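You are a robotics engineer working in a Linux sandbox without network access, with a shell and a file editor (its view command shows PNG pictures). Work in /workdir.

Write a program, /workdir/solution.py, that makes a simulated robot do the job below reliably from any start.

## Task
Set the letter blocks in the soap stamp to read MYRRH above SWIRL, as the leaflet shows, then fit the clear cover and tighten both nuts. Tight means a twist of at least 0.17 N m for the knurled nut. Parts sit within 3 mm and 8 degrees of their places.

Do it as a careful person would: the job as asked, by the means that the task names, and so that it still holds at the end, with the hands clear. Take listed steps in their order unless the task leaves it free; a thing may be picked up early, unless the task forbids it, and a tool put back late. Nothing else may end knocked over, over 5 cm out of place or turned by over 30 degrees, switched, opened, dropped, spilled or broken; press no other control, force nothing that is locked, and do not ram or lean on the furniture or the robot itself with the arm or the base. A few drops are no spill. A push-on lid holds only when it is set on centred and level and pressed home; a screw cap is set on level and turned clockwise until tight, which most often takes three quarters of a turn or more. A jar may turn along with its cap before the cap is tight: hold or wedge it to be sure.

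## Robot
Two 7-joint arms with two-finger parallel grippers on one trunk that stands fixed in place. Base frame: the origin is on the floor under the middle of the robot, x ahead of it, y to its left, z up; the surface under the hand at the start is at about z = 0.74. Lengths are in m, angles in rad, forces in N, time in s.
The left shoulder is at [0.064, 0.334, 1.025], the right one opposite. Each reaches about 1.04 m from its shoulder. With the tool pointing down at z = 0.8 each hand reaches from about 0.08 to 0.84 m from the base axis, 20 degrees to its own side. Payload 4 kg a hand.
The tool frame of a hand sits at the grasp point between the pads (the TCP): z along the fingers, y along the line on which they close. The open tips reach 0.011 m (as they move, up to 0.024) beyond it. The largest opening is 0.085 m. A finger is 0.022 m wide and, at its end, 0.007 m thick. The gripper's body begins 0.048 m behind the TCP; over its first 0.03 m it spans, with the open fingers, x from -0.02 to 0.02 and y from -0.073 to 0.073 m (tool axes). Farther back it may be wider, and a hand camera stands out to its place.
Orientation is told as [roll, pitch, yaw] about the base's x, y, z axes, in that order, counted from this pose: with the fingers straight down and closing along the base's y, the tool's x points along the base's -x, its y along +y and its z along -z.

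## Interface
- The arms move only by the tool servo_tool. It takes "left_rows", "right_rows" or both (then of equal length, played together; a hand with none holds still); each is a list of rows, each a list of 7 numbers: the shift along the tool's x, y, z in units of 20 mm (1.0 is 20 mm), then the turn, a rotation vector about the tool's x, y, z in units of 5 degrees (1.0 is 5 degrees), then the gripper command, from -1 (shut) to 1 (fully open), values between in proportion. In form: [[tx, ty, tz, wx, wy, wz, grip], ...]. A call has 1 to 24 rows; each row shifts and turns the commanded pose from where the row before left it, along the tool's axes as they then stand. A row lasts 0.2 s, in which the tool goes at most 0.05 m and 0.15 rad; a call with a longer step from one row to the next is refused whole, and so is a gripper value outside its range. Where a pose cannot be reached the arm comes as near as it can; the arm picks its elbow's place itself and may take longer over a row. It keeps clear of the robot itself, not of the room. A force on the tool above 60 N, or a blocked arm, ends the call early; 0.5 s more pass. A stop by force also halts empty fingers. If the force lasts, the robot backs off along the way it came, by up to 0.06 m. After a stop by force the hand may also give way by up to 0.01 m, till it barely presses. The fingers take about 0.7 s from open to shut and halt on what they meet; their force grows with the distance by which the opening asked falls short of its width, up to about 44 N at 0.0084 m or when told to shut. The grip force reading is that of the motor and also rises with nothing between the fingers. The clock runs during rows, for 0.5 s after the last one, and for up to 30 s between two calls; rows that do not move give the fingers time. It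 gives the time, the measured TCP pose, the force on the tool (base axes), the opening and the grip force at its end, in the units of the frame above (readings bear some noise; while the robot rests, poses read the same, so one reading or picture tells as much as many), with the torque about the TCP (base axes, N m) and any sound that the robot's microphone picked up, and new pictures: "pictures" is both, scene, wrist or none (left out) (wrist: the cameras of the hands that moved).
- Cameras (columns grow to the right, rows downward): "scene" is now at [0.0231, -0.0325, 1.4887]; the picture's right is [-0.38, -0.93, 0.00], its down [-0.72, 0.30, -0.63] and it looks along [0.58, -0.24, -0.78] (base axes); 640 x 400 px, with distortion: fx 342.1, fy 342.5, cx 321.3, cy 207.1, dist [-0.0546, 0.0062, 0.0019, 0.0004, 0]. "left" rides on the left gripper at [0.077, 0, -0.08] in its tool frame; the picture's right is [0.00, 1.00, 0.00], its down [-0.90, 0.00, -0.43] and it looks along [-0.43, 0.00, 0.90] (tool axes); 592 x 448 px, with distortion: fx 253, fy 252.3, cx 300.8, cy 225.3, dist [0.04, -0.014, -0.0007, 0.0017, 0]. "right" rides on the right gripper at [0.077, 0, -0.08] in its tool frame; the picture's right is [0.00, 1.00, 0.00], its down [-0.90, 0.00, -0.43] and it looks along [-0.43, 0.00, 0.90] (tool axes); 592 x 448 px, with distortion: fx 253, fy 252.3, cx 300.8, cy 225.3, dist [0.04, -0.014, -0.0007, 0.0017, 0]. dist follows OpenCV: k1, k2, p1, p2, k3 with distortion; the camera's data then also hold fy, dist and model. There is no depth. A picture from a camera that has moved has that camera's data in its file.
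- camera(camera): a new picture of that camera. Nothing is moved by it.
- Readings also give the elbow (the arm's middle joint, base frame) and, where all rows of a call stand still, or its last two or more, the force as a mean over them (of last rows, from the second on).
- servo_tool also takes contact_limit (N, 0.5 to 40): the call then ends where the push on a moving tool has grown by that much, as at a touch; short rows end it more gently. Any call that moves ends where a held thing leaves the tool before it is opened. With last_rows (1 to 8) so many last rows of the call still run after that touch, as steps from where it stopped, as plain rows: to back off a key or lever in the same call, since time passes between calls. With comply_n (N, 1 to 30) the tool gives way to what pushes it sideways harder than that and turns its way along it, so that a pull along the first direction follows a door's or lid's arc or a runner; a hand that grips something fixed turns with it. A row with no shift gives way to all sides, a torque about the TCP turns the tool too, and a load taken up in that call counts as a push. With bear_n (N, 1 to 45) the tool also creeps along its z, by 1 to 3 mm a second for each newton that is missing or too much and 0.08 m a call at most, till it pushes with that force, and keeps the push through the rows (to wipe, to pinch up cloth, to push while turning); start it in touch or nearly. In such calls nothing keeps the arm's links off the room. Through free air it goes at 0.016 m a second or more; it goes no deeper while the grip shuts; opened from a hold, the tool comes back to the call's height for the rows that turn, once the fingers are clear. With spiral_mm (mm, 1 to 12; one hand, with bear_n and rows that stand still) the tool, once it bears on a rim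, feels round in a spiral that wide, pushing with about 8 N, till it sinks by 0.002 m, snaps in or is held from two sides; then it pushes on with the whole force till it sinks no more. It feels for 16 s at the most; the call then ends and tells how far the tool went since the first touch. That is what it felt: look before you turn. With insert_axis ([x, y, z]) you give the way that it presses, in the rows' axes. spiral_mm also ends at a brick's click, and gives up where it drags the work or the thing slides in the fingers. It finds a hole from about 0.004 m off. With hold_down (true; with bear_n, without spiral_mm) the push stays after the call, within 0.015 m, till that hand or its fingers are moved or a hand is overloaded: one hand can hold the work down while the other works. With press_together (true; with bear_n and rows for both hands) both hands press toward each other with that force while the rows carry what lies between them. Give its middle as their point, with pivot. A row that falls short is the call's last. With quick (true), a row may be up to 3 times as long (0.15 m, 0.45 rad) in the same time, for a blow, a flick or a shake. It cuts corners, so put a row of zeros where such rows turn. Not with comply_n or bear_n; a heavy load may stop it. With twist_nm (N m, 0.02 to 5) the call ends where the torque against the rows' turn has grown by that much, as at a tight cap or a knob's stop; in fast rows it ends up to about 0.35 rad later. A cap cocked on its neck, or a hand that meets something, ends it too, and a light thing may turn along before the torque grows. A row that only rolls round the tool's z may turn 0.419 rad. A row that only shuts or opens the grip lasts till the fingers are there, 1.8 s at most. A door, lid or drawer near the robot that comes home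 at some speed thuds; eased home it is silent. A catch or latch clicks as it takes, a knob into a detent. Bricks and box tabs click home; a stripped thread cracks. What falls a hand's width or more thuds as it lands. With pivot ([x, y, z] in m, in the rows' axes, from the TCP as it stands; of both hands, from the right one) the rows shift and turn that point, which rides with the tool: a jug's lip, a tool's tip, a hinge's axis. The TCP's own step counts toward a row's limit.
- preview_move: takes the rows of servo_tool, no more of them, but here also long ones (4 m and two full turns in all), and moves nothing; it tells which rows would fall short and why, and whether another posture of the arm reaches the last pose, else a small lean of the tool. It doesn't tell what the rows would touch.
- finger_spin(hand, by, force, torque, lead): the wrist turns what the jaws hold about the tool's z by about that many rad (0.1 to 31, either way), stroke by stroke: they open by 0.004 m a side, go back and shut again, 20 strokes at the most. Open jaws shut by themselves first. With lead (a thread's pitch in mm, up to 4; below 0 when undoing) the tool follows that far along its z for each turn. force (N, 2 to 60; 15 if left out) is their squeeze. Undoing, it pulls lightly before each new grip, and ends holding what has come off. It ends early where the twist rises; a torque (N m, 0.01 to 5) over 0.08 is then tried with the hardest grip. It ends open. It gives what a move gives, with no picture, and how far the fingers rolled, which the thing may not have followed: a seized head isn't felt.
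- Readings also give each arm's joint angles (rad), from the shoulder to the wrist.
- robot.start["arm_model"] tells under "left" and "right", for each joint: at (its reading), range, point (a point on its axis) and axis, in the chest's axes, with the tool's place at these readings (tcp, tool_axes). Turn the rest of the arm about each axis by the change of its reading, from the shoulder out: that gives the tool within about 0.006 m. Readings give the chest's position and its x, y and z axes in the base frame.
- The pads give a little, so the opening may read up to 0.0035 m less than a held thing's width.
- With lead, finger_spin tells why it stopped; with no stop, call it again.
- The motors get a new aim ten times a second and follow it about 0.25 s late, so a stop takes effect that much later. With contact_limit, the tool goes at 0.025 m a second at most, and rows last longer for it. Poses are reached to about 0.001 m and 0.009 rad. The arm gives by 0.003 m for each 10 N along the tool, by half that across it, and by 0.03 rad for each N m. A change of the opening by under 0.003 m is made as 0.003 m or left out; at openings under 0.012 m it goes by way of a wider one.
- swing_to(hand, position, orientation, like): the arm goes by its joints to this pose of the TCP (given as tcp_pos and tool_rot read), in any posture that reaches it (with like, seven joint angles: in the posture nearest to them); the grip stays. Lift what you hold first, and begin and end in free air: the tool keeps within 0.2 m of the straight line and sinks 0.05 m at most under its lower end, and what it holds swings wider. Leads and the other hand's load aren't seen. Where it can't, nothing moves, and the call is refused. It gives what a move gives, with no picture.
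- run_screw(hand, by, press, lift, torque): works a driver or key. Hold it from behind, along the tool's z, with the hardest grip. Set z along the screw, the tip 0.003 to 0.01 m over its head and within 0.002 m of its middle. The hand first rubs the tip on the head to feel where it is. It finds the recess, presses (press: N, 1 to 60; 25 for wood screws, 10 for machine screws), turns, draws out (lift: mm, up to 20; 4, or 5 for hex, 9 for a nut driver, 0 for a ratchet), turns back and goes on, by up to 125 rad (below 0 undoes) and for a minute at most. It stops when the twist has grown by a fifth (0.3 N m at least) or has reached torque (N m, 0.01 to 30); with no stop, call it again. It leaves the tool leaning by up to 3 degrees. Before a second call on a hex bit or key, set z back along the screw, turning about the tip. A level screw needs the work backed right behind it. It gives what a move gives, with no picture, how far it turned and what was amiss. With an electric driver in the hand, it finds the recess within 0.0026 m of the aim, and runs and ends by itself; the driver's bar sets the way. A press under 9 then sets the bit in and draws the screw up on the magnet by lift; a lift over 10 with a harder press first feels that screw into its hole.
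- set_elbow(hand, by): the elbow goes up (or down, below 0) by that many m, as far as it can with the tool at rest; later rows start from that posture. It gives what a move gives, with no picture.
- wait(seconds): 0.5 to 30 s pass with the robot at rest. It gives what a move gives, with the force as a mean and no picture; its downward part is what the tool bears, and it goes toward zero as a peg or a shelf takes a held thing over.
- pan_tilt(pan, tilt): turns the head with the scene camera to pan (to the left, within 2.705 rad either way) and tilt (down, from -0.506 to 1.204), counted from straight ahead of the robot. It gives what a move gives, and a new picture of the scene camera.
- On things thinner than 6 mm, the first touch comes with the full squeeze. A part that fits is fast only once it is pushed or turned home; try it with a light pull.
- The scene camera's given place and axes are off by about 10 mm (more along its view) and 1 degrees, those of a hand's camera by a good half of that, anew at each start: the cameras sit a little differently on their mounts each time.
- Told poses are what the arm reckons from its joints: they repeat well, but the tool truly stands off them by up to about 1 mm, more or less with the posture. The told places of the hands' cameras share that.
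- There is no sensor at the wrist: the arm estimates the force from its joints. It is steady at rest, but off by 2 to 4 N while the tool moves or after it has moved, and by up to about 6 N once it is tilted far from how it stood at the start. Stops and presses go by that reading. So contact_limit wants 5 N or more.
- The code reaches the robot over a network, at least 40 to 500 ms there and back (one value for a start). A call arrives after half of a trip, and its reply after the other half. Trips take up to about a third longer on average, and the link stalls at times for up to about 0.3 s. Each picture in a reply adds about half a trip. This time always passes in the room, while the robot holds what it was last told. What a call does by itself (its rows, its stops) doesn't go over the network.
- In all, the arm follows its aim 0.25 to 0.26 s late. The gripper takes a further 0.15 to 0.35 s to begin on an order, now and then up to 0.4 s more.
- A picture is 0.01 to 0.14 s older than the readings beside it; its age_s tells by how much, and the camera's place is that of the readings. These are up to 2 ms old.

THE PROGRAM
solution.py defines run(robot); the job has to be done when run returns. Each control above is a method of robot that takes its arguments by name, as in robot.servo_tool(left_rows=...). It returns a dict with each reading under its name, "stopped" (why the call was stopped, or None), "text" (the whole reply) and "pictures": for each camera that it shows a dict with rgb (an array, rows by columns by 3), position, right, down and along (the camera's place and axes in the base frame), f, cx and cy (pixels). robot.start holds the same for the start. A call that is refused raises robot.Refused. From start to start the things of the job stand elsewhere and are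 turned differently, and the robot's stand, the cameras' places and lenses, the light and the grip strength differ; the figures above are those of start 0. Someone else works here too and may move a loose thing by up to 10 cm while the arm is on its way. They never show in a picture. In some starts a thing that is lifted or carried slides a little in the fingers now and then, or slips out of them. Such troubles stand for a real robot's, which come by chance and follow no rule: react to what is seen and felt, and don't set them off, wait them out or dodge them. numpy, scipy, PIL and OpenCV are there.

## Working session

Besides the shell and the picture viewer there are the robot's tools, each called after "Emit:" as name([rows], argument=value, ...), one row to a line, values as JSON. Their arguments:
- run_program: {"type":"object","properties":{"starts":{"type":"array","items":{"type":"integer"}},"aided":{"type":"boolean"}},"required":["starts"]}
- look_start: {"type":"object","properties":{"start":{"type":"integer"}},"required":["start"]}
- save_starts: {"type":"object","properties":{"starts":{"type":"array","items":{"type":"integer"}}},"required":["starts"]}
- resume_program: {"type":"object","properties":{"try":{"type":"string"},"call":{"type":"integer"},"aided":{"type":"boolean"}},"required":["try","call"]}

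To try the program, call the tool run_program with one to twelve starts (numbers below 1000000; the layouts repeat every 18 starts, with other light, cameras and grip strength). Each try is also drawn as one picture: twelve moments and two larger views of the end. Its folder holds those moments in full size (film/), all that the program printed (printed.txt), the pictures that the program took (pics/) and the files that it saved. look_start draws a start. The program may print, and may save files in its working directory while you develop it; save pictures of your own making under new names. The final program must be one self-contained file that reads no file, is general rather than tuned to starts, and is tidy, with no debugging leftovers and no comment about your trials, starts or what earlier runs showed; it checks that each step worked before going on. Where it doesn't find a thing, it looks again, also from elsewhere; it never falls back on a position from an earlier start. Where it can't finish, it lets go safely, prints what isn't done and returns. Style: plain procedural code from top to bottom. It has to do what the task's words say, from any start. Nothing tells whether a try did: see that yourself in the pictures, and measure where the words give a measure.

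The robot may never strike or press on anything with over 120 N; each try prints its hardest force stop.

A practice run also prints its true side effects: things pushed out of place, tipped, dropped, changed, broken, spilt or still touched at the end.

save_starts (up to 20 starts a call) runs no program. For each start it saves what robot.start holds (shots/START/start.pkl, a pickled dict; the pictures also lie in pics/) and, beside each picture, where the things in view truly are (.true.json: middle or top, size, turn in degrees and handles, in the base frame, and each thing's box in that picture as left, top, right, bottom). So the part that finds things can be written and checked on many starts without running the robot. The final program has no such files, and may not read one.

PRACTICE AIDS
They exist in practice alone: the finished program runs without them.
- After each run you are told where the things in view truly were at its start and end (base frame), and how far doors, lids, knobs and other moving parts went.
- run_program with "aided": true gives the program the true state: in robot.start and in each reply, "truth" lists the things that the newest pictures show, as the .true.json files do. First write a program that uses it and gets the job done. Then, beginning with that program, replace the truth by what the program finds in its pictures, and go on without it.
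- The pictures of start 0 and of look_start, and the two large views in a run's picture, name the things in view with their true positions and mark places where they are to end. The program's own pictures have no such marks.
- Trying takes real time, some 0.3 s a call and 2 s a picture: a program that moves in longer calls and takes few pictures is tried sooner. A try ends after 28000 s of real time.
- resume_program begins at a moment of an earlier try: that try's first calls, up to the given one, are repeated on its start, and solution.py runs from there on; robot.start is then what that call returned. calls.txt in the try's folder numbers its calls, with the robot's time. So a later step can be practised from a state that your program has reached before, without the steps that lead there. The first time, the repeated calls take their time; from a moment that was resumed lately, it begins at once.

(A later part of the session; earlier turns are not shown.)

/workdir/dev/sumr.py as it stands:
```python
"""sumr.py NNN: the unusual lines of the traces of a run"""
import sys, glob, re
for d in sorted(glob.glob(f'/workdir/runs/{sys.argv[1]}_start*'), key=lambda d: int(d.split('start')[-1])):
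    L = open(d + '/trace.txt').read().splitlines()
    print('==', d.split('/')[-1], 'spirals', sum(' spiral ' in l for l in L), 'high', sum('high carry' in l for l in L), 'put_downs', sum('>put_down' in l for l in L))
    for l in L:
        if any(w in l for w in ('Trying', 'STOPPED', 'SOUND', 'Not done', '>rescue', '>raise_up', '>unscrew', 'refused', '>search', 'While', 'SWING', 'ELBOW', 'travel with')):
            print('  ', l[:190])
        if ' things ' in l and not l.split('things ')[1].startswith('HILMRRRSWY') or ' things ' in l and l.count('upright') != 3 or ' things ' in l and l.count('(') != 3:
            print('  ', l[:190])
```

Emit:
run_program(starts=[30,31,32,33,34,35,36,37,38,39,40,41])

```text
start 30: the program ran to its end; ended at 974 s after 292 calls; force stops 0; side effects: none; picture: runs/041_start30/film.png
truly, at the start (base frame, m): stamp body middle [0.437, -0.246, 0.768], turned 141.0 degrees; letter m block middle [0.46, -0.078, 0.754], turned 164.0 degrees; letter y block middle [0.592, -0.594, 0.754], turned 87.0 degrees; letter r block middle [0.609, -0.167, 0.754], turned 164.0 degrees; letter r block middle [0.571, -0.637, 0.754], turned -77.0 degrees; letter h block middle [0.521, 0.076, 0.754], turned -120.0 degrees; letter s block middle [0.464, -0.543, 0.754], turned 67.0 degrees; letter w block middle [0.488, -0.348, 0.754], turned -166.0 degrees; letter i block middle [0.682, -0.173, 0.754], turned 156.0 degrees; letter r block middle [0.666, -0.463, 0.754], turned 66.0 degrees; letter l block middle [0.513, -0.092, 0.754], turned 15.0 degrees; stamp cover middle [0.64, -0.26, 0.755], turned 18.0 degrees; knurled nut middle [0.691, -0.115, 0.748], turned 64.0 degrees; knurled nut middle [0.713, -0.447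, 0.748], turned -63.0 degrees; letter n block middle [0.56, -0.068, 0.759], turned -90.0 degrees; letter e block middle [0.616, -0.022, 0.759], turned -90.0 degrees
truly, at the end (base frame, m): stamp body middle [0.386, -0.221, 0.768], turned -90.0 degrees; letter m block middle [0.404, -0.188, 0.76], turned -90.0 degrees; letter y block middle [0.404, -0.205, 0.76], turned -90.0 degrees; letter r block middle [0.404, -0.221, 0.76], turned -90.0 degrees; letter r block middle [0.368, -0.237, 0.76], turned -90.0 degrees; letter h block middle [0.404, -0.254, 0.76], turned -90.0 degrees; letter s block middle [0.368, -0.188, 0.76], turned -91.0 degrees; letter w block middle [0.368, -0.204, 0.76], turned -90.0 degrees; letter i block middle [0.368, -0.221, 0.76], turned -90.0 degrees; letter r block middle [0.404, -0.237, 0.76], turned -90.0 degrees; letter l block middle [0.368, -0.254, 0.76], turned -90.0 degrees; stamp cover middle [0.386, -0.221, 0.79], turned 90.0 degrees; knurled nut middle [0.386, -0.163, 0.791], turned 60.0 degrees; knurled nut middle [0.386, -0.279, 0.791], turned 111.0 degrees; spacer ring middle [0.496, 0.22, 0.745], turned -90.0 degrees; letter u block middle [0.56, -0.432, 0.759], turned -90.0 degrees
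113 Trying again to set Y in socket 2: the fingers did not close on the part as they should.
966 Done: the stamp reads MYRRH above SWIRL, the cover is on and both nuts are tight.

start 31: the program ran to its end; ended at 1048 s after 308 calls; force stops 0; side effects: none; picture: runs/041_start31/film.png
truly, at the start (base frame, m): stamp body middle [0.435, -0.223, 0.768], turned -132.0 degrees; letter m block middle [0.747, -0.009, 0.754], turned -26.0 degrees; letter y block middle [0.461, -0.469, 0.754], turned 32.0 degrees; letter r block middle [0.494, -0.345, 0.754], turned 176.0 degrees; letter r block middle [0.721, -0.457, 0.754], turned -68.0 degrees; letter h block middle [0.791, -0.002, 0.754], turned -150.0 degrees; letter s block middle [0.635, -0.587, 0.754], turned -60.0 degrees; letter w block middle [0.494, -0.533, 0.754], turned -146.0 degrees; letter i block middle [0.537, -0.287, 0.754], turned 15.0 degrees; letter r block middle [0.496, -0.062, 0.754], turned -61.0 degrees; letter l block middle [0.708, -0.033, 0.754], turned -131.0 degrees; stamp cover middle [0.637, -0.244, 0.755], turned 47.0 degrees; knurled nut middle [0.421, -0.059, 0.748], turned 130.0 degrees; knurled nut middle [0.692, -0.37, 0.748], turned 115.0 degrees; letter n block middle [0.56, -0.068, 0.759], turned -90.0 degrees; letter u block middle [0.56, -0.432, 0.759], turned -90.0 degrees
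truly, at the end (base frame, m): stamp body middle [0.386, -0.219, 0.768], turned -90.0 degrees; letter m block middle [0.404, -0.186, 0.76], turned -90.0 degrees; letter y block middle [0.404, -0.203, 0.76], turned -90.0 degrees; letter r block middle [0.404, -0.219, 0.76], turned -90.0 degrees; letter r block middle [0.368, -0.236, 0.76], turned -90.0 degrees; letter h block middle [0.404, -0.252, 0.76], turned -90.0 degrees; letter s block middle [0.368, -0.186, 0.76], turned -90.0 degrees; letter w block middle [0.368, -0.203, 0.76], turned -90.0 degrees; letter i block middle [0.368, -0.219, 0.76], turned -90.0 degrees; letter r block middle [0.404, -0.236, 0.76], turned -90.0 degrees; letter l block middle [0.368, -0.252, 0.76], turned -90.0 degrees; stamp cover middle [0.387, -0.22, 0.79], turned 90.0 degrees; knurled nut middle [0.386, -0.161, 0.791], turned 129.0 degrees; knurled nut middle [0.386, -0.277, 0.791], turned -78.0 degrees; spacer ring middle [0.496, 0.22, 0.745], turned -90.0 degrees; letter u block middle [0.56, -0.432, 0.759], turned -90.0 degrees
1040 Done: the stamp reads MYRRH above SWIRL, the cover is on and both nuts are tight.

start 32: the program ran to its end; ended at 1465 s after 489 calls; force stops 0; side effects: none; picture: runs/041_start32/film.png
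truly, at the start (base frame, m): stamp body middle [0.486, -0.232, 0.768], turned 51.0 degrees; letter m block middle [0.511, -0.337, 0.754], turned -25.0 degrees; letter y block middle [0.548, -0.359, 0.754], turned -12.0 degrees; letter r block middle [0.535, -0.455, 0.754], turned 54.0 degrees; letter r block middle [0.788, -0.598, 0.754], turned 171.0 degrees; letter h block middle [0.72, -0.244, 0.754], turned -160.0 degrees; letter s block middle [0.521, -0.616, 0.754], turned 53.0 degrees; letter w block middle [0.739, -0.674, 0.754], turned 23.0 degrees; letter i block middle [0.674, -0.009, 0.754], turned -65.0 degrees; letter r block middle [0.508, -0.671, 0.754], turned -128.0 degrees; letter l block middle [0.719, -0.07, 0.754], turned 8.0 degrees; stamp cover middle [0.669, -0.353, 0.755], turned 144.0 degrees; knurled nut middle [0.784, -0.382, 0.748], turned 73.0 degrees; knurled nut middle [0.729, -0.542, 0.748], turned -152.0 degrees; spacer ring middle [0.541, 0.063, 0.745], turned -90.0 degrees; spacer ring middle [0.546, 0.12, 0.745], turned -90.0 degrees
truly, at the end (base frame, m): stamp body middle [0.386, -0.221, 0.768], turned 88.0 degrees; letter m block middle [0.405, -0.189, 0.76], turned -92.0 degrees; letter y block middle [0.405, -0.205, 0.76], turned -92.0 degrees; letter r block middle [0.404, -0.222, 0.76], turned -93.0 degrees; letter r block middle [0.368, -0.236, 0.76], turned -92.0 degrees; letter h block middle [0.403, -0.255, 0.76], turned -93.0 degrees; letter s block middle [0.37, -0.187, 0.76], turned -92.0 degrees; letter w block middle [0.369, -0.204, 0.76], turned -93.0 degrees; letter i block middle [0.368, -0.22, 0.76], turned -93.0 degrees; letter r block middle [0.404, -0.238, 0.76], turned -92.0 degrees; letter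 l block middle [0.367, -0.253, 0.76], turned -92.0 degrees; stamp cover middle [0.387, -0.22, 0.79], turned -93.0 degrees; knurled nut middle [0.388, -0.163, 0.791], turned 98.0 degrees; knurled nut middle [0.384, -0.279, 0.791], turned 16.0 degrees; letter t block middle [0.61, -0.486, 0.759], turned -90.0 degrees; dowelled rail middle [0.628, 0.27, 0.799], turned -90.0 degrees
126 Trying again to set Y in socket 2: the fingers did not close on the part as they should.
572 Trying again to fit the cover: the cover did not go over the studs.
635 Trying again to fit the cover: the cover did not go over the studs.
694 Trying again to fit the cover: the cover did not go over the studs.
754 Trying again to fit the cover: the cover did not go over the studs.
802 Trying again to fit the cover: the cover did not go over the studs.
1457 Done: the stamp reads MYRRH above SWIRL, the cover is on and both nuts are tight.

start 33: the program ran to its end; ended at 990 s after 280 calls; force stops 0; side effects: none; picture: runs/041_start33/film.png
truly, at the start (base frame, m): stamp body middle [0.542, -0.356, 0.768], turned -90.0 degrees; letter m block middle [0.669, -0.123, 0.754], turned 48.0 degrees; letter y block middle [0.711, -0.476, 0.754], turned 41.0 degrees; letter r block middle [0.68, -0.523, 0.754], turned 160.0 degrees; letter r block middle [0.387, -0.523, 0.754], turned 113.0 degrees; letter h block middle [0.724, -0.257, 0.754], turned -167.0 degrees; letter s block middle [0.592, -0.716, 0.754], turned 133.0 degrees; letter w block middle [0.447, -0.271, 0.754], turned -153.0 degrees; letter i block middle [0.406, -0.252, 0.754], turned -141.0 degrees; letter r block middle [0.409, -0.307, 0.754], turned -176.0 degrees; letter l block middle [0.505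, -0.204, 0.754], turned -22.0 degrees; stamp cover middle [0.65, -0.325, 0.755], turned -85.0 degrees; knurled nut middle [0.432, -0.177, 0.748], turned 157.0 degrees; knurled nut middle [0.432, -0.541, 0.748], turned -165.0 degrees; letter n block middle [0.56, -0.168, 0.759], turned -90.0 degrees; letter a block middle [0.616, -0.076, 0.759], turned -90.0 degrees
truly, at the end (base frame, m): stamp body middle [0.385, -0.22, 0.768], turned -90.0 degrees; letter m block middle [0.403, -0.187, 0.76], turned -90.0 degrees; letter y block middle [0.403, -0.204, 0.76], turned -90.0 degrees; letter r block middle [0.403, -0.237, 0.76], turned -90.0 degrees; letter r block middle [0.367, -0.237, 0.76], turned -90.0 degrees; letter h block middle [0.403, -0.253, 0.76], turned -90.0 degrees; letter s block middle [0.367, -0.188, 0.76], turned -90.0 degrees; letter w block middle [0.367, -0.204, 0.76], turned -90.0 degrees; letter i block middle [0.367, -0.22, 0.76], turned -90.0 degrees; letter r block middle [0.403, -0.221, 0.76], turned -90.0 degrees; letter l block middle [0.367, -0.254, 0.76], turned -90.0 degrees; stamp cover middle [0.386, -0.22, 0.79], turned -90.0 degrees; knurled nut middle [0.385, -0.162, 0.791], turned 130.0 degrees; knurled nut middle [0.385, -0.278, 0.791], turned 14.0 degrees; letter t block middle [0.56, -0.486, 0.759], turned -90.0 degrees; dowelled rail middle [0.578, 0.27, 0.799], turned -90.0 degrees
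982 Done: the stamp reads MYRRH above SWIRL, the cover is on and both nuts are tight.

start 34: the program ran to its end; ended at 1045 s after 311 calls; force stops 0; side effects: none; picture: runs/041_start34/film.png
truly, at the start (base frame, m): stamp body middle [0.579, -0.259, 0.768], turned -97.0 degrees; letter m block middle [0.551, -0.098, 0.754], turned 48.0 degrees; letter y block middle [0.558, -0.477, 0.754], turned 76.0 degrees; letter r block middle [0.635, -0.613, 0.754], turned 110.0 degrees; letter r block middle [0.477, -0.304, 0.754], turned -29.0 degrees; letter h block middle [0.721, -0.014, 0.754], turned 82.0 degrees; letter s block middle [0.487, -0.486, 0.754], turned 84.0 degrees; letter w block middle [0.425, -0.351, 0.754], turned -106.0 degrees; letter i block middle [0.751, -0.457, 0.754], turned 85.0 degrees; letter r block middle [0.497, -0.233, 0.754], turned 162.0 degrees; letter l block middle [0.738, -0.053, 0.754], turned -167.0 degrees; stamp cover middle [0.714, -0.26, 0.755], turned -94.0 degrees; knurled nut middle [0.739, -0.121, 0.748], turned -96.0 degrees; knurled nut middle [0.685, -0.606, 0.748], turned -66.0 degrees; letter u block middle [0.61, -0.432, 0.759], turned -90.0 degrees; letter t block middle [0.61, -0.386, 0.759], turned -90.0 degrees
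truly, at the end (base frame, m): stamp body middle [0.383, -0.22, 0.768], turned -89.0 degrees; letter m block middle [0.401, -0.187, 0.76], turned -88.0 degrees; letter y block middle [0.401, -0.203, 0.76], turned -88.0 degrees; letter r block middle [0.365, -0.237, 0.76], turned -89.0 degrees; letter r block middle [0.401, -0.236, 0.76], turned -89.0 degrees; letter h block middle [0.401, -0.253, 0.76], turned -88.0 degrees; letter s block middle [0.364, -0.187, 0.76], turned -89.0 degrees; letter w block middle [0.365, -0.204, 0.76], turned -89.0 degrees; letter i block middle [0.365, -0.22, 0.76], turned -88.0 degrees; letter r block middle [0.401, -0.22, 0.76], turned -88.0 degrees; letter l block middle [0.366, -0.253, 0.76], turned -89.0 degrees; stamp cover middle [0.383, -0.219, 0.79], turned -89.0 degrees; knurled nut middle [0.382, -0.162, 0.791], turned -96.0 degrees; knurled nut middle [0.384, -0.278, 0.791], turned 114.0 degrees; spacer ring middle [0.546, 0.22, 0.745], turned -90.0 degrees; letter u block middle [0.61, -0.432, 0.759], turned -90.0 degrees
1037 Done: the stamp reads MYRRH above SWIRL, the cover is on and both nuts are tight.

start 35: the program ran to its end; ended at 1239 s after 424 calls; force stops 0; side effects: none; picture: runs/041_start35/film.png
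truly, at the start (base frame, m): stamp body middle [0.549, -0.294, 0.768], turned -99.0 degrees; letter m block middle [0.474, -0.075, 0.754], turned -93.0 degrees; letter y block middle [0.728, -0.659, 0.754], turned -99.0 degrees; letter r block middle [0.423, -0.316, 0.754], turned 114.0 degrees; letter r block middle [0.461, -0.641, 0.754], turned 8.0 degrees; letter h block middle [0.448, -0.235, 0.754], turned 157.0 degrees; letter s block middle [0.368, -0.459, 0.754], turned 6.0 degrees; letter w block middle [0.471, -0.346, 0.754], turned -80.0 degrees; letter i block middle [0.727, -0.418, 0.754], turned -175.0 degrees; letter r block middle [0.414, -0.176, 0.754], turned 22.0 degrees; letter l block middle [0.436, 0.023, 0.754], turned 92.0 degrees; stamp cover middle [0.69, -0.3, 0.755], turned -112.0 degrees; knurled nut middle [0.357, -0.139, 0.748], turned 80.0 degrees; knurled nut middle [0.466, -0.439, 0.748], turned -171.0 degrees; letter u block middle [0.56, -0.482, 0.759], turned -90.0 degrees; letter t block middle [0.56, -0.436, 0.759], turned -90.0 degrees
truly, at the end (base frame, m): stamp body middle [0.385, -0.22, 0.768], turned -90.0 degrees; letter m block middle [0.403, -0.187, 0.76], turned -90.0 degrees; letter y block middle [0.403, -0.203, 0.76], turned -90.0 degrees; letter r block middle [0.403, -0.22, 0.76], turned -90.0 degrees; letter r block middle [0.367, -0.237, 0.76], turned -90.0 degrees; letter h block middle [0.403, -0.253, 0.76], turned -90.0 degrees; letter s block middle [0.367, -0.187, 0.76], turned -90.0 degrees; letter w block middle [0.367, -0.203, 0.76], turned -90.0 degrees; letter i block middle [0.367, -0.22, 0.76], turned -90.0 degrees; letter r block middle [0.403, -0.237, 0.76], turned -90.0 degrees; letter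 l block middle [0.367, -0.253, 0.76], turned -90.0 degrees; stamp cover middle [0.385, -0.22, 0.79], turned -90.0 degrees; knurled nut middle [0.385, -0.162, 0.791], turned 47.0 degrees; knurled nut middle [0.385, -0.278, 0.791], turned 11.0 degrees; letter t block middle [0.56, -0.436, 0.759], turned -90.0 degrees; letter u block middle [0.56, -0.482, 0.759], turned -90.0 degrees
164 Trying again to set R in socket 3: the part slipped out of the fingers.
561 Trying again to set L in socket 10: the part slipped out of the fingers.
1231 Done: the stamp reads MYRRH above SWIRL, the cover is on and both nuts are tight.

start 36: the program ran to its end; ended at 1051 s after 300 calls; force stops 0; side effects: none; picture: runs/041_start36/film.png
truly, at the start (base frame, m): stamp body middle [0.488, -0.262, 0.768], turned -21.0 degrees; letter m block middle [0.68, -0.195, 0.754], turned 168.0 degrees; letter y block middle [0.734, -0.374, 0.754], turned 18.0 degrees; letter r block middle [0.744, -0.456, 0.754], turned 25.0 degrees; letter r block middle [0.701, -0.648, 0.754], turned 122.0 degrees; letter h block middle [0.417, -0.171, 0.754], turned -96.0 degrees; letter s block middle [0.355, -0.43, 0.754], turned -54.0 degrees; letter w block middle [0.708, -0.564, 0.754], turned 44.0 degrees; letter i block middle [0.688, -0.151, 0.754], turned -100.0 degrees; letter r block middle [0.485, -0.545, 0.754], turned -85.0 degrees; letter l block middle [0.722, -0.199, 0.754], turned -143.0 degrees; stamp cover middle [0.618, -0.302, 0.755], turned -91.0 degrees; knurled nut middle [0.737, -0.125, 0.748], turned 18.0 degrees; knurled nut middle [0.476, -0.355, 0.748], turned -34.0 degrees; letter a block middle [0.616, -0.026, 0.759], turned -90.0 degrees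; letter e block middle [0.616, -0.072, 0.759], turned -90.0 degrees
truly, at the end (base frame, m): stamp body middle [0.388, -0.219, 0.768], turned 91.0 degrees; letter m block middle [0.405, -0.186, 0.76], turned -89.0 degrees; letter y block middle [0.405, -0.202, 0.76], turned -89.0 degrees; letter r block middle [0.406, -0.235, 0.76], turned -89.0 degrees; letter r block middle [0.37, -0.236, 0.76], turned -89.0 degrees; letter h block middle [0.406, -0.252, 0.76], turned -89.0 degrees; letter s block middle [0.369, -0.186, 0.76], turned -89.0 degrees; letter w block middle [0.369, -0.203, 0.76], turned -89.0 degrees; letter i block middle [0.37, -0.219, 0.76], turned -89.0 degrees; letter r block middle [0.406, -0.219, 0.76], turned -89.0 degrees; letter l block middle [0.37, -0.252, 0.76], turned -89.0 degrees; stamp cover middle [0.388, -0.219, 0.79], turned 91.0 degrees; knurled nut middle [0.388, -0.277, 0.791], turned 69.0 degrees; knurled nut middle [0.387, -0.161, 0.791], turned -39.0 degrees; letter t block middle [0.56, -0.436, 0.759], turned -90.0 degrees; letter u block middle [0.56, -0.482, 0.759], turned -90.0 degrees
1043 Done: the stamp reads MYRRH above SWIRL, the cover is on and both nuts are tight.

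start 37: the program ran to its end; ended at 1377 s after 410 calls; force stops 0; side effects: none; picture: runs/041_start37/film.png
truly, at the start (base frame, m): stamp body middle [0.468, -0.24, 0.768], turned 95.0 degrees; letter m block middle [0.56, -0.121, 0.754], turned 136.0 degrees; letter y block middle [0.685, -0.684, 0.754], turned 77.0 degrees; letter r block middle [0.719, -0.559, 0.754], turned -5.0 degrees; letter r block middle [0.601, -0.336, 0.754], turned -168.0 degrees; letter h block middle [0.73, -0.046, 0.754], turned 128.0 degrees; letter s block middle [0.822, -0.54, 0.754], turned 93.0 degrees; letter w block middle [0.533, -0.379, 0.754], turned 51.0 degrees; letter i block middle [0.759, -0.182, 0.754], turned -97.0 degrees; letter r block middle [0.534, -0.561, 0.754], turned -149.0 degrees; letter l block middle [0.758, -0.117, 0.754], turned 105.0 degrees; stamp cover middle [0.705, -0.277, 0.755], turned -1.0 degrees; knurled nut middle [0.731, -0.402, 0.748], turned -133.0 degrees; knurled nut middle [0.513, -0.61, 0.748], turned -62.0 degrees; spacer ring middle [0.541, 0.113, 0.745], turned -90.0 degrees; letter n block middle [0.61, -0.118, 0.759], turned -90.0 degrees
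truly, at the end (base frame, m): stamp body middle [0.386, -0.22, 0.768], turned 91.0 degrees; letter m block middle [0.403, -0.187, 0.76], turned -89.0 degrees; letter y block middle [0.403, -0.204, 0.76], turned -89.0 degrees; letter r block middle [0.367, -0.236, 0.76], turned -89.0 degrees; letter r block middle [0.403, -0.22, 0.76], turned -89.0 degrees; letter h block middle [0.404, -0.253, 0.76], turned -89.0 degrees; letter s block middle [0.367, -0.187, 0.76], turned -90.0 degrees; letter w block middle [0.367, -0.203, 0.76], turned -89.0 degrees; letter i block middle [0.367, -0.22, 0.76], turned -90.0 degrees; letter r block middle [0.404, -0.236, 0.76], turned -89.0 degrees; letter l block middle [0.368, -0.253, 0.76], turned -90.0 degrees; stamp cover middle [0.386, -0.22, 0.79], turned -89.0 degrees; knurled nut middle [0.385, -0.162, 0.791], turned -134.0 degrees; knurled nut middle [0.386, -0.278, 0.791], turned 112.0 degrees; spacer ring middle [0.546, 0.17, 0.745], turned -90.0 degrees; letter t block middle [0.61, -0.436, 0.759], turned -90.0 degrees
169 Trying again to set Y in socket 2: the part slipped out of the fingers.
503 Trying again to set W in socket 7: the part slipped out of the fingers.
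1369 Done: the stamp reads MYRRH above SWIRL, the cover is on and both nuts are tight.

start 38: the program ran to its end; ended at 1083 s after 321 calls; force stops 0; side effects: none; picture: runs/041_start38/film.png
truly, at the start (base frame, m): stamp body middle [0.408, -0.416, 0.768], turned 101.0 degrees; letter m block middle [0.507, -0.272, 0.754], turned 74.0 degrees; letter y block middle [0.54, -0.456, 0.754], turned 168.0 degrees; letter r block middle [0.717, -0.46, 0.754], turned -17.0 degrees; letter r block middle [0.512, -0.593, 0.754], turned 25.0 degrees; letter h block middle [0.708, -0.172, 0.754], turned -88.0 degrees; letter s block middle [0.5, -0.461, 0.754], turned 107.0 degrees; letter w block middle [0.776, -0.658, 0.754], turned 142.0 degrees; letter i block middle [0.718, -0.416, 0.754], turned -19.0 degrees; letter r block middle [0.438, -0.255, 0.754], turned 39.0 degrees; letter l block middle [0.541, -0.374, 0.754], turned -9.0 degrees; stamp cover middle [0.633, -0.381, 0.755], turned 91.0 degrees; knurled nut middle [0.492, -0.333, 0.748], turned 4.0 degrees; knurled nut middle [0.407, -0.65, 0.748], turned -88.0 degrees; spacer ring middle [0.491, 0.013, 0.745], turned -90.0 degrees; spacer ring middle [0.496, 0.07, 0.745], turned -90.0 degrees
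truly, at the end (base frame, m): stamp body middle [0.386, -0.22, 0.768], turned 90.0 degrees; letter m block middle [0.404, -0.188, 0.76], turned -91.0 degrees; letter y block middle [0.404, -0.204, 0.76], turned -90.0 degrees; letter r block middle [0.368, -0.237, 0.76], turned -90.0 degrees; letter r block middle [0.404, -0.237, 0.76], turned -90.0 degrees; letter h block middle [0.403, -0.253, 0.76], turned -90.0 degrees; letter s block middle [0.368, -0.187, 0.76], turned -91.0 degrees; letter w block middle [0.368, -0.204, 0.76], turned -91.0 degrees; letter i block middle [0.368, -0.22, 0.76], turned -91.0 degrees; letter r block middle [0.404, -0.221, 0.76], turned -91.0 degrees; letter l block middle [0.368, -0.253, 0.76], turned -90.0 degrees; stamp cover middle [0.385, -0.219, 0.79], turned 89.0 degrees; knurled nut middle [0.386, -0.162, 0.791], turned 5.0 degrees; knurled nut middle [0.386, -0.278, 0.791], turned 92.0 degrees; dish slat middle [0.508, 0.42, 0.744], turned -88.0 degrees; dowelled rail middle [0.578, 0.22, 0.799], turned -90.0 degrees
1075 Done: the stamp reads MYRRH above SWIRL, the cover is on and both nuts are tight.

start 39: the program ran to its end; ended at 1106 s after 345 calls; force stops 0; side effects: none; picture: runs/041_start39/film.png
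truly, at the start (base frame, m): stamp body middle [0.478, -0.341, 0.768], turned 89.0 degrees; letter m block middle [0.711, -0.241, 0.754], turned 90.0 degrees; letter y block middle [0.677, -0.639, 0.754], turned 177.0 degrees; letter r block middle [0.45, -0.615, 0.754], turned 135.0 degrees; letter r block middle [0.711, -0.487, 0.754], turned 169.0 degrees; letter h block middle [0.467, -0.233, 0.754], turned 122.0 degrees; letter s block middle [0.736, -0.632, 0.754], turned 83.0 degrees; letter w block middle [0.427, -0.449, 0.754], turned 57.0 degrees; letter i block middle [0.698, -0.087, 0.754], turned 127.0 degrees; letter r block middle [0.386, -0.454, 0.754], turned -163.0 degrees; letter l block middle [0.372, -0.146, 0.754], turned 140.0 degrees; stamp cover middle [0.646, -0.36, 0.755], turned -88.0 degrees; knurled nut middle [0.408, -0.091, 0.748], turned 178.0 degrees; knurled nut middle [0.796, -0.586, 0.748], turned -83.0 degrees; letter u block middle [0.56, -0.532, 0.759], turned -90.0 degrees; letter t block middle [0.56, -0.486, 0.759], turned -90.0 degrees
truly, at the end (base frame, m): stamp body middle [0.384, -0.22, 0.768], turned 90.0 degrees; letter m block middle [0.403, -0.188, 0.76], turned -90.0 degrees; letter y block middle [0.403, -0.204, 0.76], turned -90.0 degrees; letter r block middle [0.367, -0.237, 0.76], turned -90.0 degrees; letter r block middle [0.403, -0.237, 0.76], turned -90.0 degrees; letter h block middle [0.403, -0.253, 0.76], turned -90.0 degrees; letter s block middle [0.367, -0.188, 0.76], turned -90.0 degrees; letter w block middle [0.367, -0.204, 0.76], turned -90.0 degrees; letter i block middle [0.366, -0.22, 0.76], turned -90.0 degrees; letter r block middle [0.402, -0.22, 0.76], turned -90.0 degrees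; letter l block middle [0.367, -0.253, 0.76], turned -90.0 degrees; stamp cover middle [0.385, -0.22, 0.79], turned -90.0 degrees; knurled nut middle [0.384, -0.162, 0.791], turned 173.0 degrees; knurled nut middle [0.384, -0.278, 0.791], turned 175.0 degrees; letter t block middle [0.56, -0.486, 0.759], turned -90.0 degrees; dowelled rail middle [0.578, 0.27, 0.799], turned -90.0 degrees
754 Trying again to tighten nut 2: the fingers did not close on the part as they should.
782 Trying again to tighten nut 2: the part slipped out of the fingers.
1098 Done: the stamp reads MYRRH above SWIRL, the cover is on and both nuts are tight.

start 40: the program ran to its end; ended at 1224 s after 392 calls; force stops 0; side effects: none; picture: runs/041_start40/film.png
truly, at the start (base frame, m): stamp body middle [0.538, -0.408, 0.768], turned -90.0 degrees; letter m block middle [0.421, -0.211, 0.754], turned -12.0 degrees; letter y block middle [0.456, -0.539, 0.754], turned -124.0 degrees; letter r block middle [0.405, -0.727, 0.754], turned -15.0 degrees; letter r block middle [0.454, -0.432, 0.754], turned -84.0 degrees; letter h block middle [0.697, -0.243, 0.754], turned -39.0 degrees; letter s block middle [0.532, -0.719, 0.749], turned -57.0 degrees; letter w block middle [0.672, -0.638, 0.754], turned -43.0 degrees; letter i block middle [0.471, -0.111, 0.754], turned -46.0 degrees; letter r block middle [0.724, -0.668, 0.754], turned -72.0 degrees; letter l block middle [0.431, -0.322, 0.754], turned -95.0 degrees; stamp cover middle [0.646, -0.403, 0.755], turned -92.0 degrees; knurled nut middle [0.634, -0.054, 0.748], turned -70.0 degrees; knurled nut middle [0.69, -0.709, 0.748], turned -101.0 degrees; letter t block middle [0.551, -0.532, 0.759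], turned -93.0 degrees; letter u block middle [0.548, -0.578, 0.759], turned -93.0 degrees
truly, at the end (base frame, m): stamp body middle [0.383, -0.221, 0.768], turned -90.0 degrees; letter m block middle [0.401, -0.188, 0.76], turned -90.0 degrees; letter y block middle [0.401, -0.205, 0.76], turned -90.0 degrees; letter r block middle [0.365, -0.238, 0.76], turned -90.0 degrees; letter r block middle [0.401, -0.221, 0.76], turned -90.0 degrees; letter h block middle [0.401, -0.254, 0.76], turned -91.0 degrees; letter s block middle [0.366, -0.188, 0.76], turned -90.0 degrees; letter w block middle [0.365, -0.205, 0.76], turned -90.0 degrees; letter i block middle [0.365, -0.221, 0.76], turned -90.0 degrees; letter r block middle [0.401, -0.238, 0.76], turned -90.0 degrees; letter l block middle [0.365, -0.254, 0.76], turned -90.0 degrees; stamp cover middle [0.384, -0.221, 0.79], turned -90.0 degrees; knurled nut middle [0.384, -0.163, 0.791], turned -73.0 degrees; knurled nut middle [0.383, -0.279, 0.791], turned 134.0 degrees; dish slat middle [0.508, 0.42, 0.744], turned -87.0 degrees; letter t block middle [0.551, -0.532, 0.759], turned -93.0 degrees
336 Trying again to set S in socket 6: the part slipped out of the fingers.
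520 Trying again to fit the cover: the part slipped out of the fingers.
1216 Done: the stamp reads MYRRH above SWIRL, the cover is on and both nuts are tight.

start 41: the program ran to its end; ended at 1066 s after 315 calls; force stops 0; side effects: none; picture: runs/041_start41/film.png
truly, at the start (base frame, m): stamp body middle [0.617, -0.432, 0.768], turned -21.0 degrees; letter m block middle [0.5, -0.124, 0.754], turned 118.0 degrees; letter y block middle [0.478, -0.671, 0.754], turned 57.0 degrees; letter r block middle [0.782, -0.546, 0.754], turned -7.0 degrees; letter r block middle [0.751, -0.375, 0.754], turned -14.0 degrees; letter h block middle [0.726, -0.268, 0.754], turned -163.0 degrees; letter s block middle [0.565, -0.749, 0.754], turned 135.0 degrees; letter w block middle [0.703, -0.755, 0.754], turned 6.0 degrees; letter i block middle [0.768, -0.284, 0.754], turned 131.0 degrees; letter r block middle [0.445, -0.362, 0.754], turned -34.0 degrees; letter l block middle [0.609, -0.041, 0.754], turned 79.0 degrees; stamp cover middle [0.426, -0.221, 0.755], turned -25.0 degrees; knurled nut middle [0.555, -0.035, 0.748], turned -35.0 degrees; knurled nut middle [0.451, -0.552, 0.748], turned -102.0 degrees; spacer ring middle [0.541, 0.013, 0.745], turned -90.0 degrees; spacer ring middle [0.598, 0.018, 0.745], turned -70.0 degrees
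truly, at the end (base frame, m): stamp body middle [0.386, -0.22, 0.768], turned 90.0 degrees; letter m block middle [0.404, -0.187, 0.76], turned -90.0 degrees; letter y block middle [0.404, -0.204, 0.76], turned -90.0 degrees; letter r block middle [0.368, -0.236, 0.76], turned -90.0 degrees; letter r block middle [0.404, -0.22, 0.76], turned -90.0 degrees; letter h block middle [0.404, -0.253, 0.76], turned -90.0 degrees; letter s block middle [0.368, -0.187, 0.76], turned -90.0 degrees; letter w block middle [0.368, -0.203, 0.76], turned -90.0 degrees; letter i block middle [0.368, -0.22, 0.76], turned -90.0 degrees; letter r block middle [0.404, -0.236, 0.76], turned -90.0 degrees; letter l block middle [0.368, -0.253, 0.76], turned -90.0 degrees; stamp cover middle [0.387, -0.219, 0.79], turned 90.0 degrees; knurled nut middle [0.386, -0.162, 0.791], turned -34.0 degrees; knurled nut middle [0.386, -0.278, 0.791], turned 77.0 degrees; dish slat middle [0.558, 0.42, 0.744], turned -88.0 degrees; letter t block middle [0.61, -0.536, 0.759], turned -90.0 degrees
1058 Done: the stamp reads MYRRH above SWIRL, the cover is on and both nuts are tight.
```

```bash
cd /workdir; python3 dev/sumr.py 041 | cut -c1-170; sed -n '/>fit_cover/,/>tighten_nut/p' runs/041_start32/trace.txt | grep -v " check " | cut -c1-150 | head -70
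```

```text
== 041_start30 spirals 0 high 0 put_downs 2
     113.0 Trying again to set Y in socket 2: the fingers did not close on the part as they should.
     120.7 >search ('find_stamp', array([ 0.438, -0.246,  0.758]))
== 041_start31 spirals 0 high 0 put_downs 4
== 041_start32 spirals 16 high 4 put_downs 11
     125.8 Trying again to set Y in socket 2: the fingers did not close on the part as they should.
     130.6 >search ('find_stamp', array([ 0.491, -0.231,  0.758]))
     572.3 Trying again to fit the cover: the cover did not go over the studs.
     595.5 >search ('find_stamp', array([ 0.483, -0.231,  0.758]))
     634.6 Trying again to fit the cover: the cover did not go over the studs.
     656.3 >search ('find_stamp', array([ 0.476, -0.234,  0.758]))
     694.1 Trying again to fit the cover: the cover did not go over the studs.
     715.5 >search ('find_stamp', array([ 0.475, -0.232,  0.758]))
     753.8 Trying again to fit the cover: the cover did not go over the studs.
     775.8 >search ('find_stamp', array([ 0.48 , -0.229,  0.758]))
     802.3 Trying again to fit the cover: the cover did not go over the studs.
     814.8 >search ('find_stamp', array([ 0.481, -0.228,  0.758]))
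== 041_start33 spirals 1 high 0 put_downs 2
== 041_start34 spirals 2 high 0 put_downs 4
== 041_start35 spirals 0 high 0 put_downs 9
     162.1 STOPPED stopped in row 7 (right hand): the held thing left the tool; the commanded pose is now the measured one [0.4531, -0.2972, 0.802]
     164.0 Trying again to set R in socket 3: the part slipped out of the fingers.
     169.9 >search ('find_stamp', array([ 0.55 , -0.294,  0.758]))
     175.2 >raise_up block  face [ 0.4668 -0.3077  0.749 ] 103 s0.87
     218.0 >raise_up block  top [ 0.4442 -0.3032  0.748 ] 61 s0.94
     241.5 >raise_up block  top [ 0.4052 -0.3202  0.748 ] 59 s0.94
     281.4 >raise_up block  face [ 0.4253 -0.3002  0.749 ] 119 s0.98
     303.0 >raise_up block  face [ 0.4251 -0.3199  0.749 ] 60 s0.99
     555.9 STOPPED stopped in row 23 (right hand): the held thing left the tool; the commanded pose is now the measured one [0.4255, -0.1845, 0.8017]
     560.9 Trying again to set L in socket 10: the part slipped out of the fingers.
     566.3 >search ('find_stamp', array([ 0.55 , -0.294,  0.758]))
     571.7 >raise_up block  face [ 0.4327 -0.1963  0.749 ] -68 s0.92
== 041_start36 spirals 1 high 1 put_downs 2
== 041_start37 spirals 0 high 0 put_downs 9
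     166.4 STOPPED stopped in row 9 (right hand): the held thing left the tool; the commanded pose is now the measured one [0.5393, -0.4339, 0.8024]
     169.1 Trying again to set Y in socket 2: the part slipped out of the fingers.
     176.1 >search ('find_stamp', array([ 0.468, -0.239,  0.758]))
     182.6 >raise_up block  face [ 0.5393 -0.4191  0.749 ] 94 s0.98
     219.8 >raise_up block  face [ 0.5257 -0.4388  0.749 ] -119 s0.98
     501.2 STOPPED stopped in row 4 (right hand): the held thing left the tool; the commanded pose is now the measured one [0.5105, -0.3555, 0.8021]
     502.9 Trying again to set W in socket 7: the part slipped out of the fingers.
     509.4 >search ('find_stamp', array([ 0.468, -0.239,  0.758]))
== 041_start38 spirals 0 high 1 put_downs 3
      76.4 things HILMRRRSWY AENOTU [('cover', 'upright'), ('nut', 'upright'), ('nut', 'upright'), ('block', 'face')]
== 041_start39 spirals 2 high 2 put_downs 5
     753.6 Trying again to tighten nut 2: the fingers did not close on the part as they should.
     760.4 >search ('find_stamp', array([ 0.385, -0.22 ,  0.758]))
     779.6 STOPPED stopped in row 5 (right hand): the held thing left the tool; the commanded pose is now the measured one [0.7809, -0.6506, 0.837]
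     781.5 Trying again to tighten nut 2: the part slipped out of the fingers.
     785.2 >search ('find_stamp', array([ 0.385, -0.221,  0.758]))
== 041_start40 spirals 1 high 3 put_downs 7
      73.0 things HILMRRRWY AENOTU [('nut', 'upright'), ('cover', 'upright'), ('nut', 'upright'), ('block', 'face')]
      73.0 >raise_up block  face [ 0.5286 -0.7238  0.749 ] -144 s0.96
     118.2 >raise_up block  face [ 0.3856 -0.5599  0.749 ] 89 s0.97
     149.4 travel with glides [('rise', 0.046), ('travel', 0.03), ('travel', 0.03)] True
     332.2 STOPPED stopped in row 16 (right hand): the held thing left the tool; the commanded pose is now the measured one [0.451, -0.4308, 0.8026]
     335.9 Trying again to set S in socket 6: the part slipped out of the fingers.
     344.9 >search ('find_stamp', array([ 0.535, -0.408,  0.758]))
     517.4 STOPPED stopped in row 11 (right hand): the held thing left the tool; the commanded pose is now the measured one [0.5355, -0.4094, 0.8456]
     520.2 Trying again to fit the cover: the part slipped out of the fingers.
     526.7 >search ('find_stamp', array([ 0.536, -0.409,  0.758]))
     529.2 >rescue ('cover', array([ 0.536, -0.409,  0.843]))
== 041_start41 spirals 0 high 0 put_downs 4
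  526.4 >fit_cover 
  534.1 refit 1.0 125 [0.0006 0.0042]
  534.1 >take cover  upright [ 0.6709 -0.36    0.746 ] 141 s0.92 turn 0.00 lean 0.00 room 0.068
  539.9 nut [ 0.7842 -0.3879  0.756 ] upright 0 [0.95, 0.66, 0.61, 0.85]
  551.7 carried 23 0 [ 0.3  0.1 -0.5] 0.002 [ 0.2  0.5 -0.1  1.8  0.1  0.8  0.5]
  551.7 refit 0.95 98 [0.0019 0.0008]
  553.0 above [ 0.4  0.3 -0.1]
  555.1 down [ 1.   0.2 20.1] [0.6, 1.3, 1.4]
  572.3 spiral [ 1.5 -1.1 18.1]
  572.3 Trying again to fit the cover: the cover did not go over the studs.
  572.3 >put_down cover
  576.2 carried 11 0 [-2.3 -0.8 -4.8] 0.023 [-0.   0.7 -0.   1.8  0.1  0.7  0.5]
  576.2 high carry
  595.5 >search ('find_stamp', array([ 0.483, -0.231,  0.758]))
  598.4 >fit_cover 
  600.5 refit 1.0 121 [0.0005 0.0003]
  600.5 >take cover  upright [ 0.5215 -0.3452  0.746 ] -152 s0.93 turn 0.00 lean 0.00 room 0.037
  614.0 carried 11 0 [-0.4 -0.5 -0.6] 0.005 [ 0.4  0.5  0.2  1.8 -0.1  0.8  0.7]
  614.0 refit 0.98 99 [0.0039 0.0036]
  615.2 above [ 0.4 -0.1  0. ]
  617.3 down [-0.2  0.2 20.3] [-0.2, -0.4, 1.2]
  634.6 spiral [ 0.2  0.1 16.6]
  634.6 Trying again to fit the cover: the cover did not go over the studs.
  634.6 >put_down cover
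  638.1 carried 10 0 [-2.4 -1.3 -4.1] 0.018 [ 0.6  0.6  0.2  2.  -0.2  0.5  0.2]
  638.1 high carry
  656.3 >search ('find_stamp', array([ 0.476, -0.234,  0.758]))
  659.0 >fit_cover 
  661.2 refit 1.0 122 [0.0002 0.0002]
  661.2 >take cover  upright [ 0.4099 -0.1404  0.746 ] -152 s0.90 turn 0.00 lean 0.00 room 0.043
  673.5 carried 10 0 [-0.1 -0.2 -0.6] 0.004 [ 0.4  0.5  0.2  1.9 -0.1  0.8  0.7]
  673.5 refit 0.97 106 [0.0047 0.0024]
  674.7 above [-0.3 -0.4 -0.6]
  676.8 down [-0.7 -0.1 20.2] [0.0, 0.1, 1.6]
  694.1 spiral [ 0.2 -0.1 16.3]
  694.1 Trying again to fit the cover: the cover did not go over the studs.
  694.1 >put_down cover
  697.6 carried 10 0 [-5.6 -3.3 -3.6] 0.028 [ 0.6  0.6  0.2  2.  -0.2  0.6  0.2]
  697.6 high carry
  715.5 >search ('find_stamp', array([ 0.475, -0.232,  0.758]))
  718.1 >fit_cover 
  720.3 refit 1.0 122 [0.0004 0.0001]
  720.3 >take cover  upright [ 0.4095 -0.1405  0.746 ] -153 s0.90 turn 0.00 lean 0.00 room 0.042
  733.0 carried 10 0 [-0.6 -0.1 -0.2] 0.002 [ 0.4  0.5  0.2  1.9 -0.1  0.8  0.6]
  733.0 refit 0.97 104 [0.0046 0.0014]
  734.2 above [0.1 0.3 0.2]
  736.5 down [ 0.9  0.1 19.7] [-0.7, 1.5, 1.7]
  753.8 spiral [ 1.5 -2.1 17.7]
  753.8 Trying again to fit the cover: the cover did not go over the studs.
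  753.8 >put_down cover
  757.5 carried 11 0 [-1.7 -1.1 -2.9] 0.02 [ 0.1  0.7  0.2  1.8 -0.2  0.7  0.7]
  757.5 high carry
  775.8 >search ('find_stamp', array([ 0.48 , -0.229,  0.758]))
  778.5 >fit_cover 
  780.6 refit 1.0 122 [0.0002 0.0001]
  780.6 >take cover  upright [ 0.5209 -0.3454  0.746 ] -152 s0.93 turn 0.00 lean 0.00 room 0.041
  794.2 carried 11 0 [ 0.  -0.6 -0.4] 0.002 [ 0.4  0.5  0.2  1.8 -0.1  0.8  0.6]
  794.2 refit 1.0 99 [0.0044 0.0039]
  795.5 above [ 0.  -0.   0.1]
  797.6 down [ 0.3 -0.4 20.4] [0.2, 0.7, -0.6]
  802.3 spiral [-0.6 -3.2 14.2]
  802.3 Trying again to fit the cover: the cover did not go over the studs.
  802.3 >put_down cover
  806.0 carried 11 0 [ 0.2 -0.1  0.8] 0.007 [ 0.1  0.7  0.2  1.8 -0.2  0.7  0.7]
  814.8 >search ('find_stamp', array([ 0.481, -0.228,  0.758]))
  817.5 >fit_cover 
  819.6 refit 1.0 122 [0.0001 0.0002]
  819.6 >take cover  upright [ 0.5225 -0.3451  0.746 ] -152 s0.93 turn 0.00 lean 0.00 room 0.041
  833.2 carried 12 0 [-0.6 -0.3 -0.3] 0.002 [ 0.4  0.5  0.2  1.8 -0.1  0.8  0.6]
  833.2 refit 0.99 99 [0.0043 0.0036]
```

```bash
cd /workdir; head -75 runs/041_start32/trace.txt | grep -v "[0-9] nut \[" | cut -c1-170; grep -h "calibrate\|errors" runs/041_start*/trace.txt | cut -c1-110
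```

```text
   76.7 calibrate 5 0.18
   76.7 errors [ -1.1  -2.5 -18.8  -5.9  -9.5  53.1   5.3] body  upright [ 0.4875 -0.2332  0.758 ] -131 s1.00 [(array([ 0.83 , -0.341,  0.74 ]), np.float64(0.22)), (array
   76.7 things HILMRRRSWY AEU [('nut', 'upright'), ('nut', 'upright'), ('cover', 'upright')]
   76.7 >set_block M
   76.7 >take block M upright [ 0.5119 -0.3363  0.7685] -28 s0.96 turn 0.00 lean 0.00 room 0.022
   99.2 carried 20 0 [-0.3  0.2  0. ] 0.002 [ 0.5  0.7  0.5  1.7 -0.4  0.8  1. ]
   99.2 refit 0.98 134 [0.0057 0.0056]
  101.0 carried 2 0 [-0.2  0.  -0.5] 0.005 [ 0.5  0.7  0.5  1.8 -0.4  0.8  1. ]
  101.0 refit 1.0 144 [0.0002 0.0001]
  102.2 above [-0.1  0.1 -0.4]
  103.9 down [ 0.3  0.2 14.3] [-0.8, -0.8, 2.8]
  110.9 spiral [-4.3  0.3  0.7]
  114.7 refit 0.99 194 [0.0015 0.0118]
  114.7 check 0 ('M', 0.92, array([-0.1, -0.2,  0. ]))
  114.7 >set_block Y
  114.7 >take block Y upright [ 0.5485 -0.3614  0.7685] -15 s0.97 turn 3.14 lean 0.00 room 0.029
  125.8 Trying again to set Y in socket 2: the fingers did not close on the part as they should.
  130.6 >search ('find_stamp', array([ 0.491, -0.231,  0.758]))
  133.3 >set_block Y
  135.3 refit 1.0 290 [0.0012 0.001 ]
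  135.3 check 1 None
  135.3 >take block Y upright [ 0.5349 -0.4239  0.7685] -15 s0.92 turn 4.71 lean 0.00 room 0.014
  147.6 >put_down block
  149.5 carried 4 0 [-0.3 -0.1 -0.2] 0.006 [ 0.1  0.7  0.3  1.7 -0.3  0.8  1.5]
  159.5 >take block Y upright [ 0.5459 -0.402   0.7685] -32 s0.96 turn 3.14 lean 0.00 room 0.022
  175.3 carried 22 0 [ 0.1  0.3 -0.5] 0.005 [ 0.7  0.7  0.8  1.8 -0.6  0.9 -1.9]
  175.3 refit 0.98 253 [0.0071 0.0069]
  177.1 carried 2 0 [-0.3  0.1 -0.6] 0.003 [ 0.7  0.7  0.8  1.8 -0.6  0.9 -1.9]
  177.1 refit 0.98 244 [0.0004 0.0007]
  178.8 above [-0.3 -0.4 -0.1]
  180.6 down [ 0.   0.1 14.5] [0.5, 0.8, 2.0]
  186.6 spiral [-4.6  0.1  0.2]
  190.7 refit 1.0 248 [0.003  0.0021]
  190.7 check 1 ('Y', 0.91, array([0.4, 0.6, 0. ]))
  190.7 >set_block R
  190.7 >take block R upright [ 0.5337 -0.4553  0.7685] 52 s0.94 turn 0.00 lean 0.00 room 0.031
  209.5 carried 33 0 [-0.2 -0.3 -0.5] 0.006 [-0.2  0.7 -0.5  1.8  0.4  0.8  0.3]
  209.5 refit 1.0 183 [0.0021 0.0015]
  211.3 above [-0.1  0.1 -0.4]
  213.2 down [-0.6 -0.3 14. ] [-0.4, 0.7, 1.0]
  231.3 spiral [-3.4 -1.8  0.4]
  235.5 refit 1.0 212 [0.0022 0.059 ]
  235.5 check 2 ('R', 0.95, array([ 0.3, -0.6,  0. ]))
  235.5 >set_block R
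  235.5 >take block R upright [ 0.5059 -0.6707  0.7685] -130 s0.93 turn 0.00 lean 0.00 room 0.036
  257.3 carried 32 0 [-0.2  0.5 -0.4] 0.002 [ 0.6  0.6  0.7  1.9 -0.6  0.8  1.2]
  257.3 refit 1.0 190 [0.0008 0.0013]
  259.1 above [-0.1 -0.2 -0.1]
  262.4 down [0.1 0.2 0.3] [-1.3, 0.5, 2.4]
  266.2 refit 1.0 212 [0.0012 0.0071]
  266.2 check 3 ('R', 0.95, array([-0.2, -0.3,  0. ]))
  266.2 >set_block H
  266.2 >take block H upright [ 0.725  -0.2457  0.7685] -161 s0.95 turn 0.00 lean 0.00 room 0.009
  282.7 carried 21 0 [ 0.4 -0.1  0. ] 0.005 [ 0.2  0.5  0.1  1.9 -0.1  0.7  0.8]
  282.7 refit 1.0 212 [0.0008 0.0009]
  284.8 above [-0.1  0.3 -0.3]
  287.9 down [0.5 0.3 1.2] [0.7, 0.1, 3.5]
  291.7 refit 1.0 212 [0.0011 0.0055]
  291.7 check 4 ('H', 0.94, array([ 0. , -0.1,  0. ]))
  291.7 >set_block S
  291.7 >take block S upright [ 0.5238 -0.6169  0.7685] 50 s0.95 turn 3.14 lean 0.00 room 0.032
  315.1 carried 51 0 [ 0.2  0.3 -0.7] 0.005 [ 1.   1.   1.3  1.8 -1.1  1.2 -1.7]
  315.1 refit 0.98 179 [0.0039 0.0018]
  316.3 above [-0.4  0.3 -0.4]
  318.0 down [-0.2  0.8 14.3] [0.0, 0.2, 2.7]
  323.8 spiral [-3.5 -0.9  0.5]
  327.6 refit 0.98 195 [0.0015 0.0045]
  327.6 check 5 ('S', 0.94, array([0.4, 0.4, 0. ]))
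  327.6 >set_block W
   72.9 calibrate 5 0.12
   72.9 errors [ 0.1  1.   7.5 -9.  -3.  -1.3  0.6] body  upright [ 0.4382 -0.246   0.758 ] 140 s1.00 [(array(
   77.4 calibrate 5 0.13
   77.4 errors [ 0.5 -2.6 -8.  -4.9 -2.  -1.9  2.6] body  upright [ 0.4345 -0.2226  0.758 ] -131 s1.00 [(array
   76.7 calibrate 5 0.18
   76.7 errors [ -1.1  -2.5 -18.8  -5.9  -9.5  53.1   5.3] body  upright [ 0.4875 -0.2332  0.758 ] -131 s1.00 
   70.0 calibrate 5 0.18
   70.0 errors [ -1.1   2.6  -3.1  -7.5 -16.3  -3.9   1.4] body  upright [ 0.5417 -0.3558  0.758 ] -89 s1.00 [
   68.2 calibrate 5 0.19
   68.2 errors [ -2.5   6.1   8.1 -11.   21.7 -12.5   2.3] body  upright [ 0.579 -0.26   0.758] -96 s1.00 [(ar
   67.3 calibrate 5 0.19
   67.3 errors [ 1.  -4.4 11.7  0.7 -4.3 11.2  1.1] body  upright [ 0.5495 -0.2936  0.758 ] -99 s1.00 [(array(
   70.1 calibrate 5 0.12
   70.1 errors [ -3.1   4.7  -4.8 -10.9  -5.2  -2.1   2.2] body  upright [ 0.4874 -0.2618  0.758 ] 159 s1.00 [
   82.5 calibrate 5 0.12
   82.5 errors [ 3.6 -0.4  8.8 -4.5 11.7  1.5  1.8] body  upright [ 0.4684 -0.2394  0.758 ] -84 s1.00 [(array(
   76.4 calibrate 5 0.13
   76.4 errors [-0.5  2.5 -0.8 -9.4  5.6 -1.9  1.9] body  upright [ 0.4078 -0.4164  0.758 ] -79 s1.00 [(array(
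   73.6 calibrate 5 0.13
   73.6 errors [ 4.1 -0.4 -1.  -3.4 -7.1 -5.3  1.6] body  upright [ 0.4781 -0.3408  0.758 ] -90 s1.00 [(array(
   73.0 calibrate 5 0.15
   73.0 errors [ 0.3  2.2  1.5  3.  14.  10.2  2.3] body  upright [ 0.5379 -0.407   0.758 ] -89 s1.00 [(array(
   66.1 calibrate 5 0.16
   66.1 errors [ 0.2  1.7 -3.8  2.6 -2.1 -4.3  1.3] body  upright [ 0.6169 -0.433   0.758 ] 159 s1.00 [(array(
```

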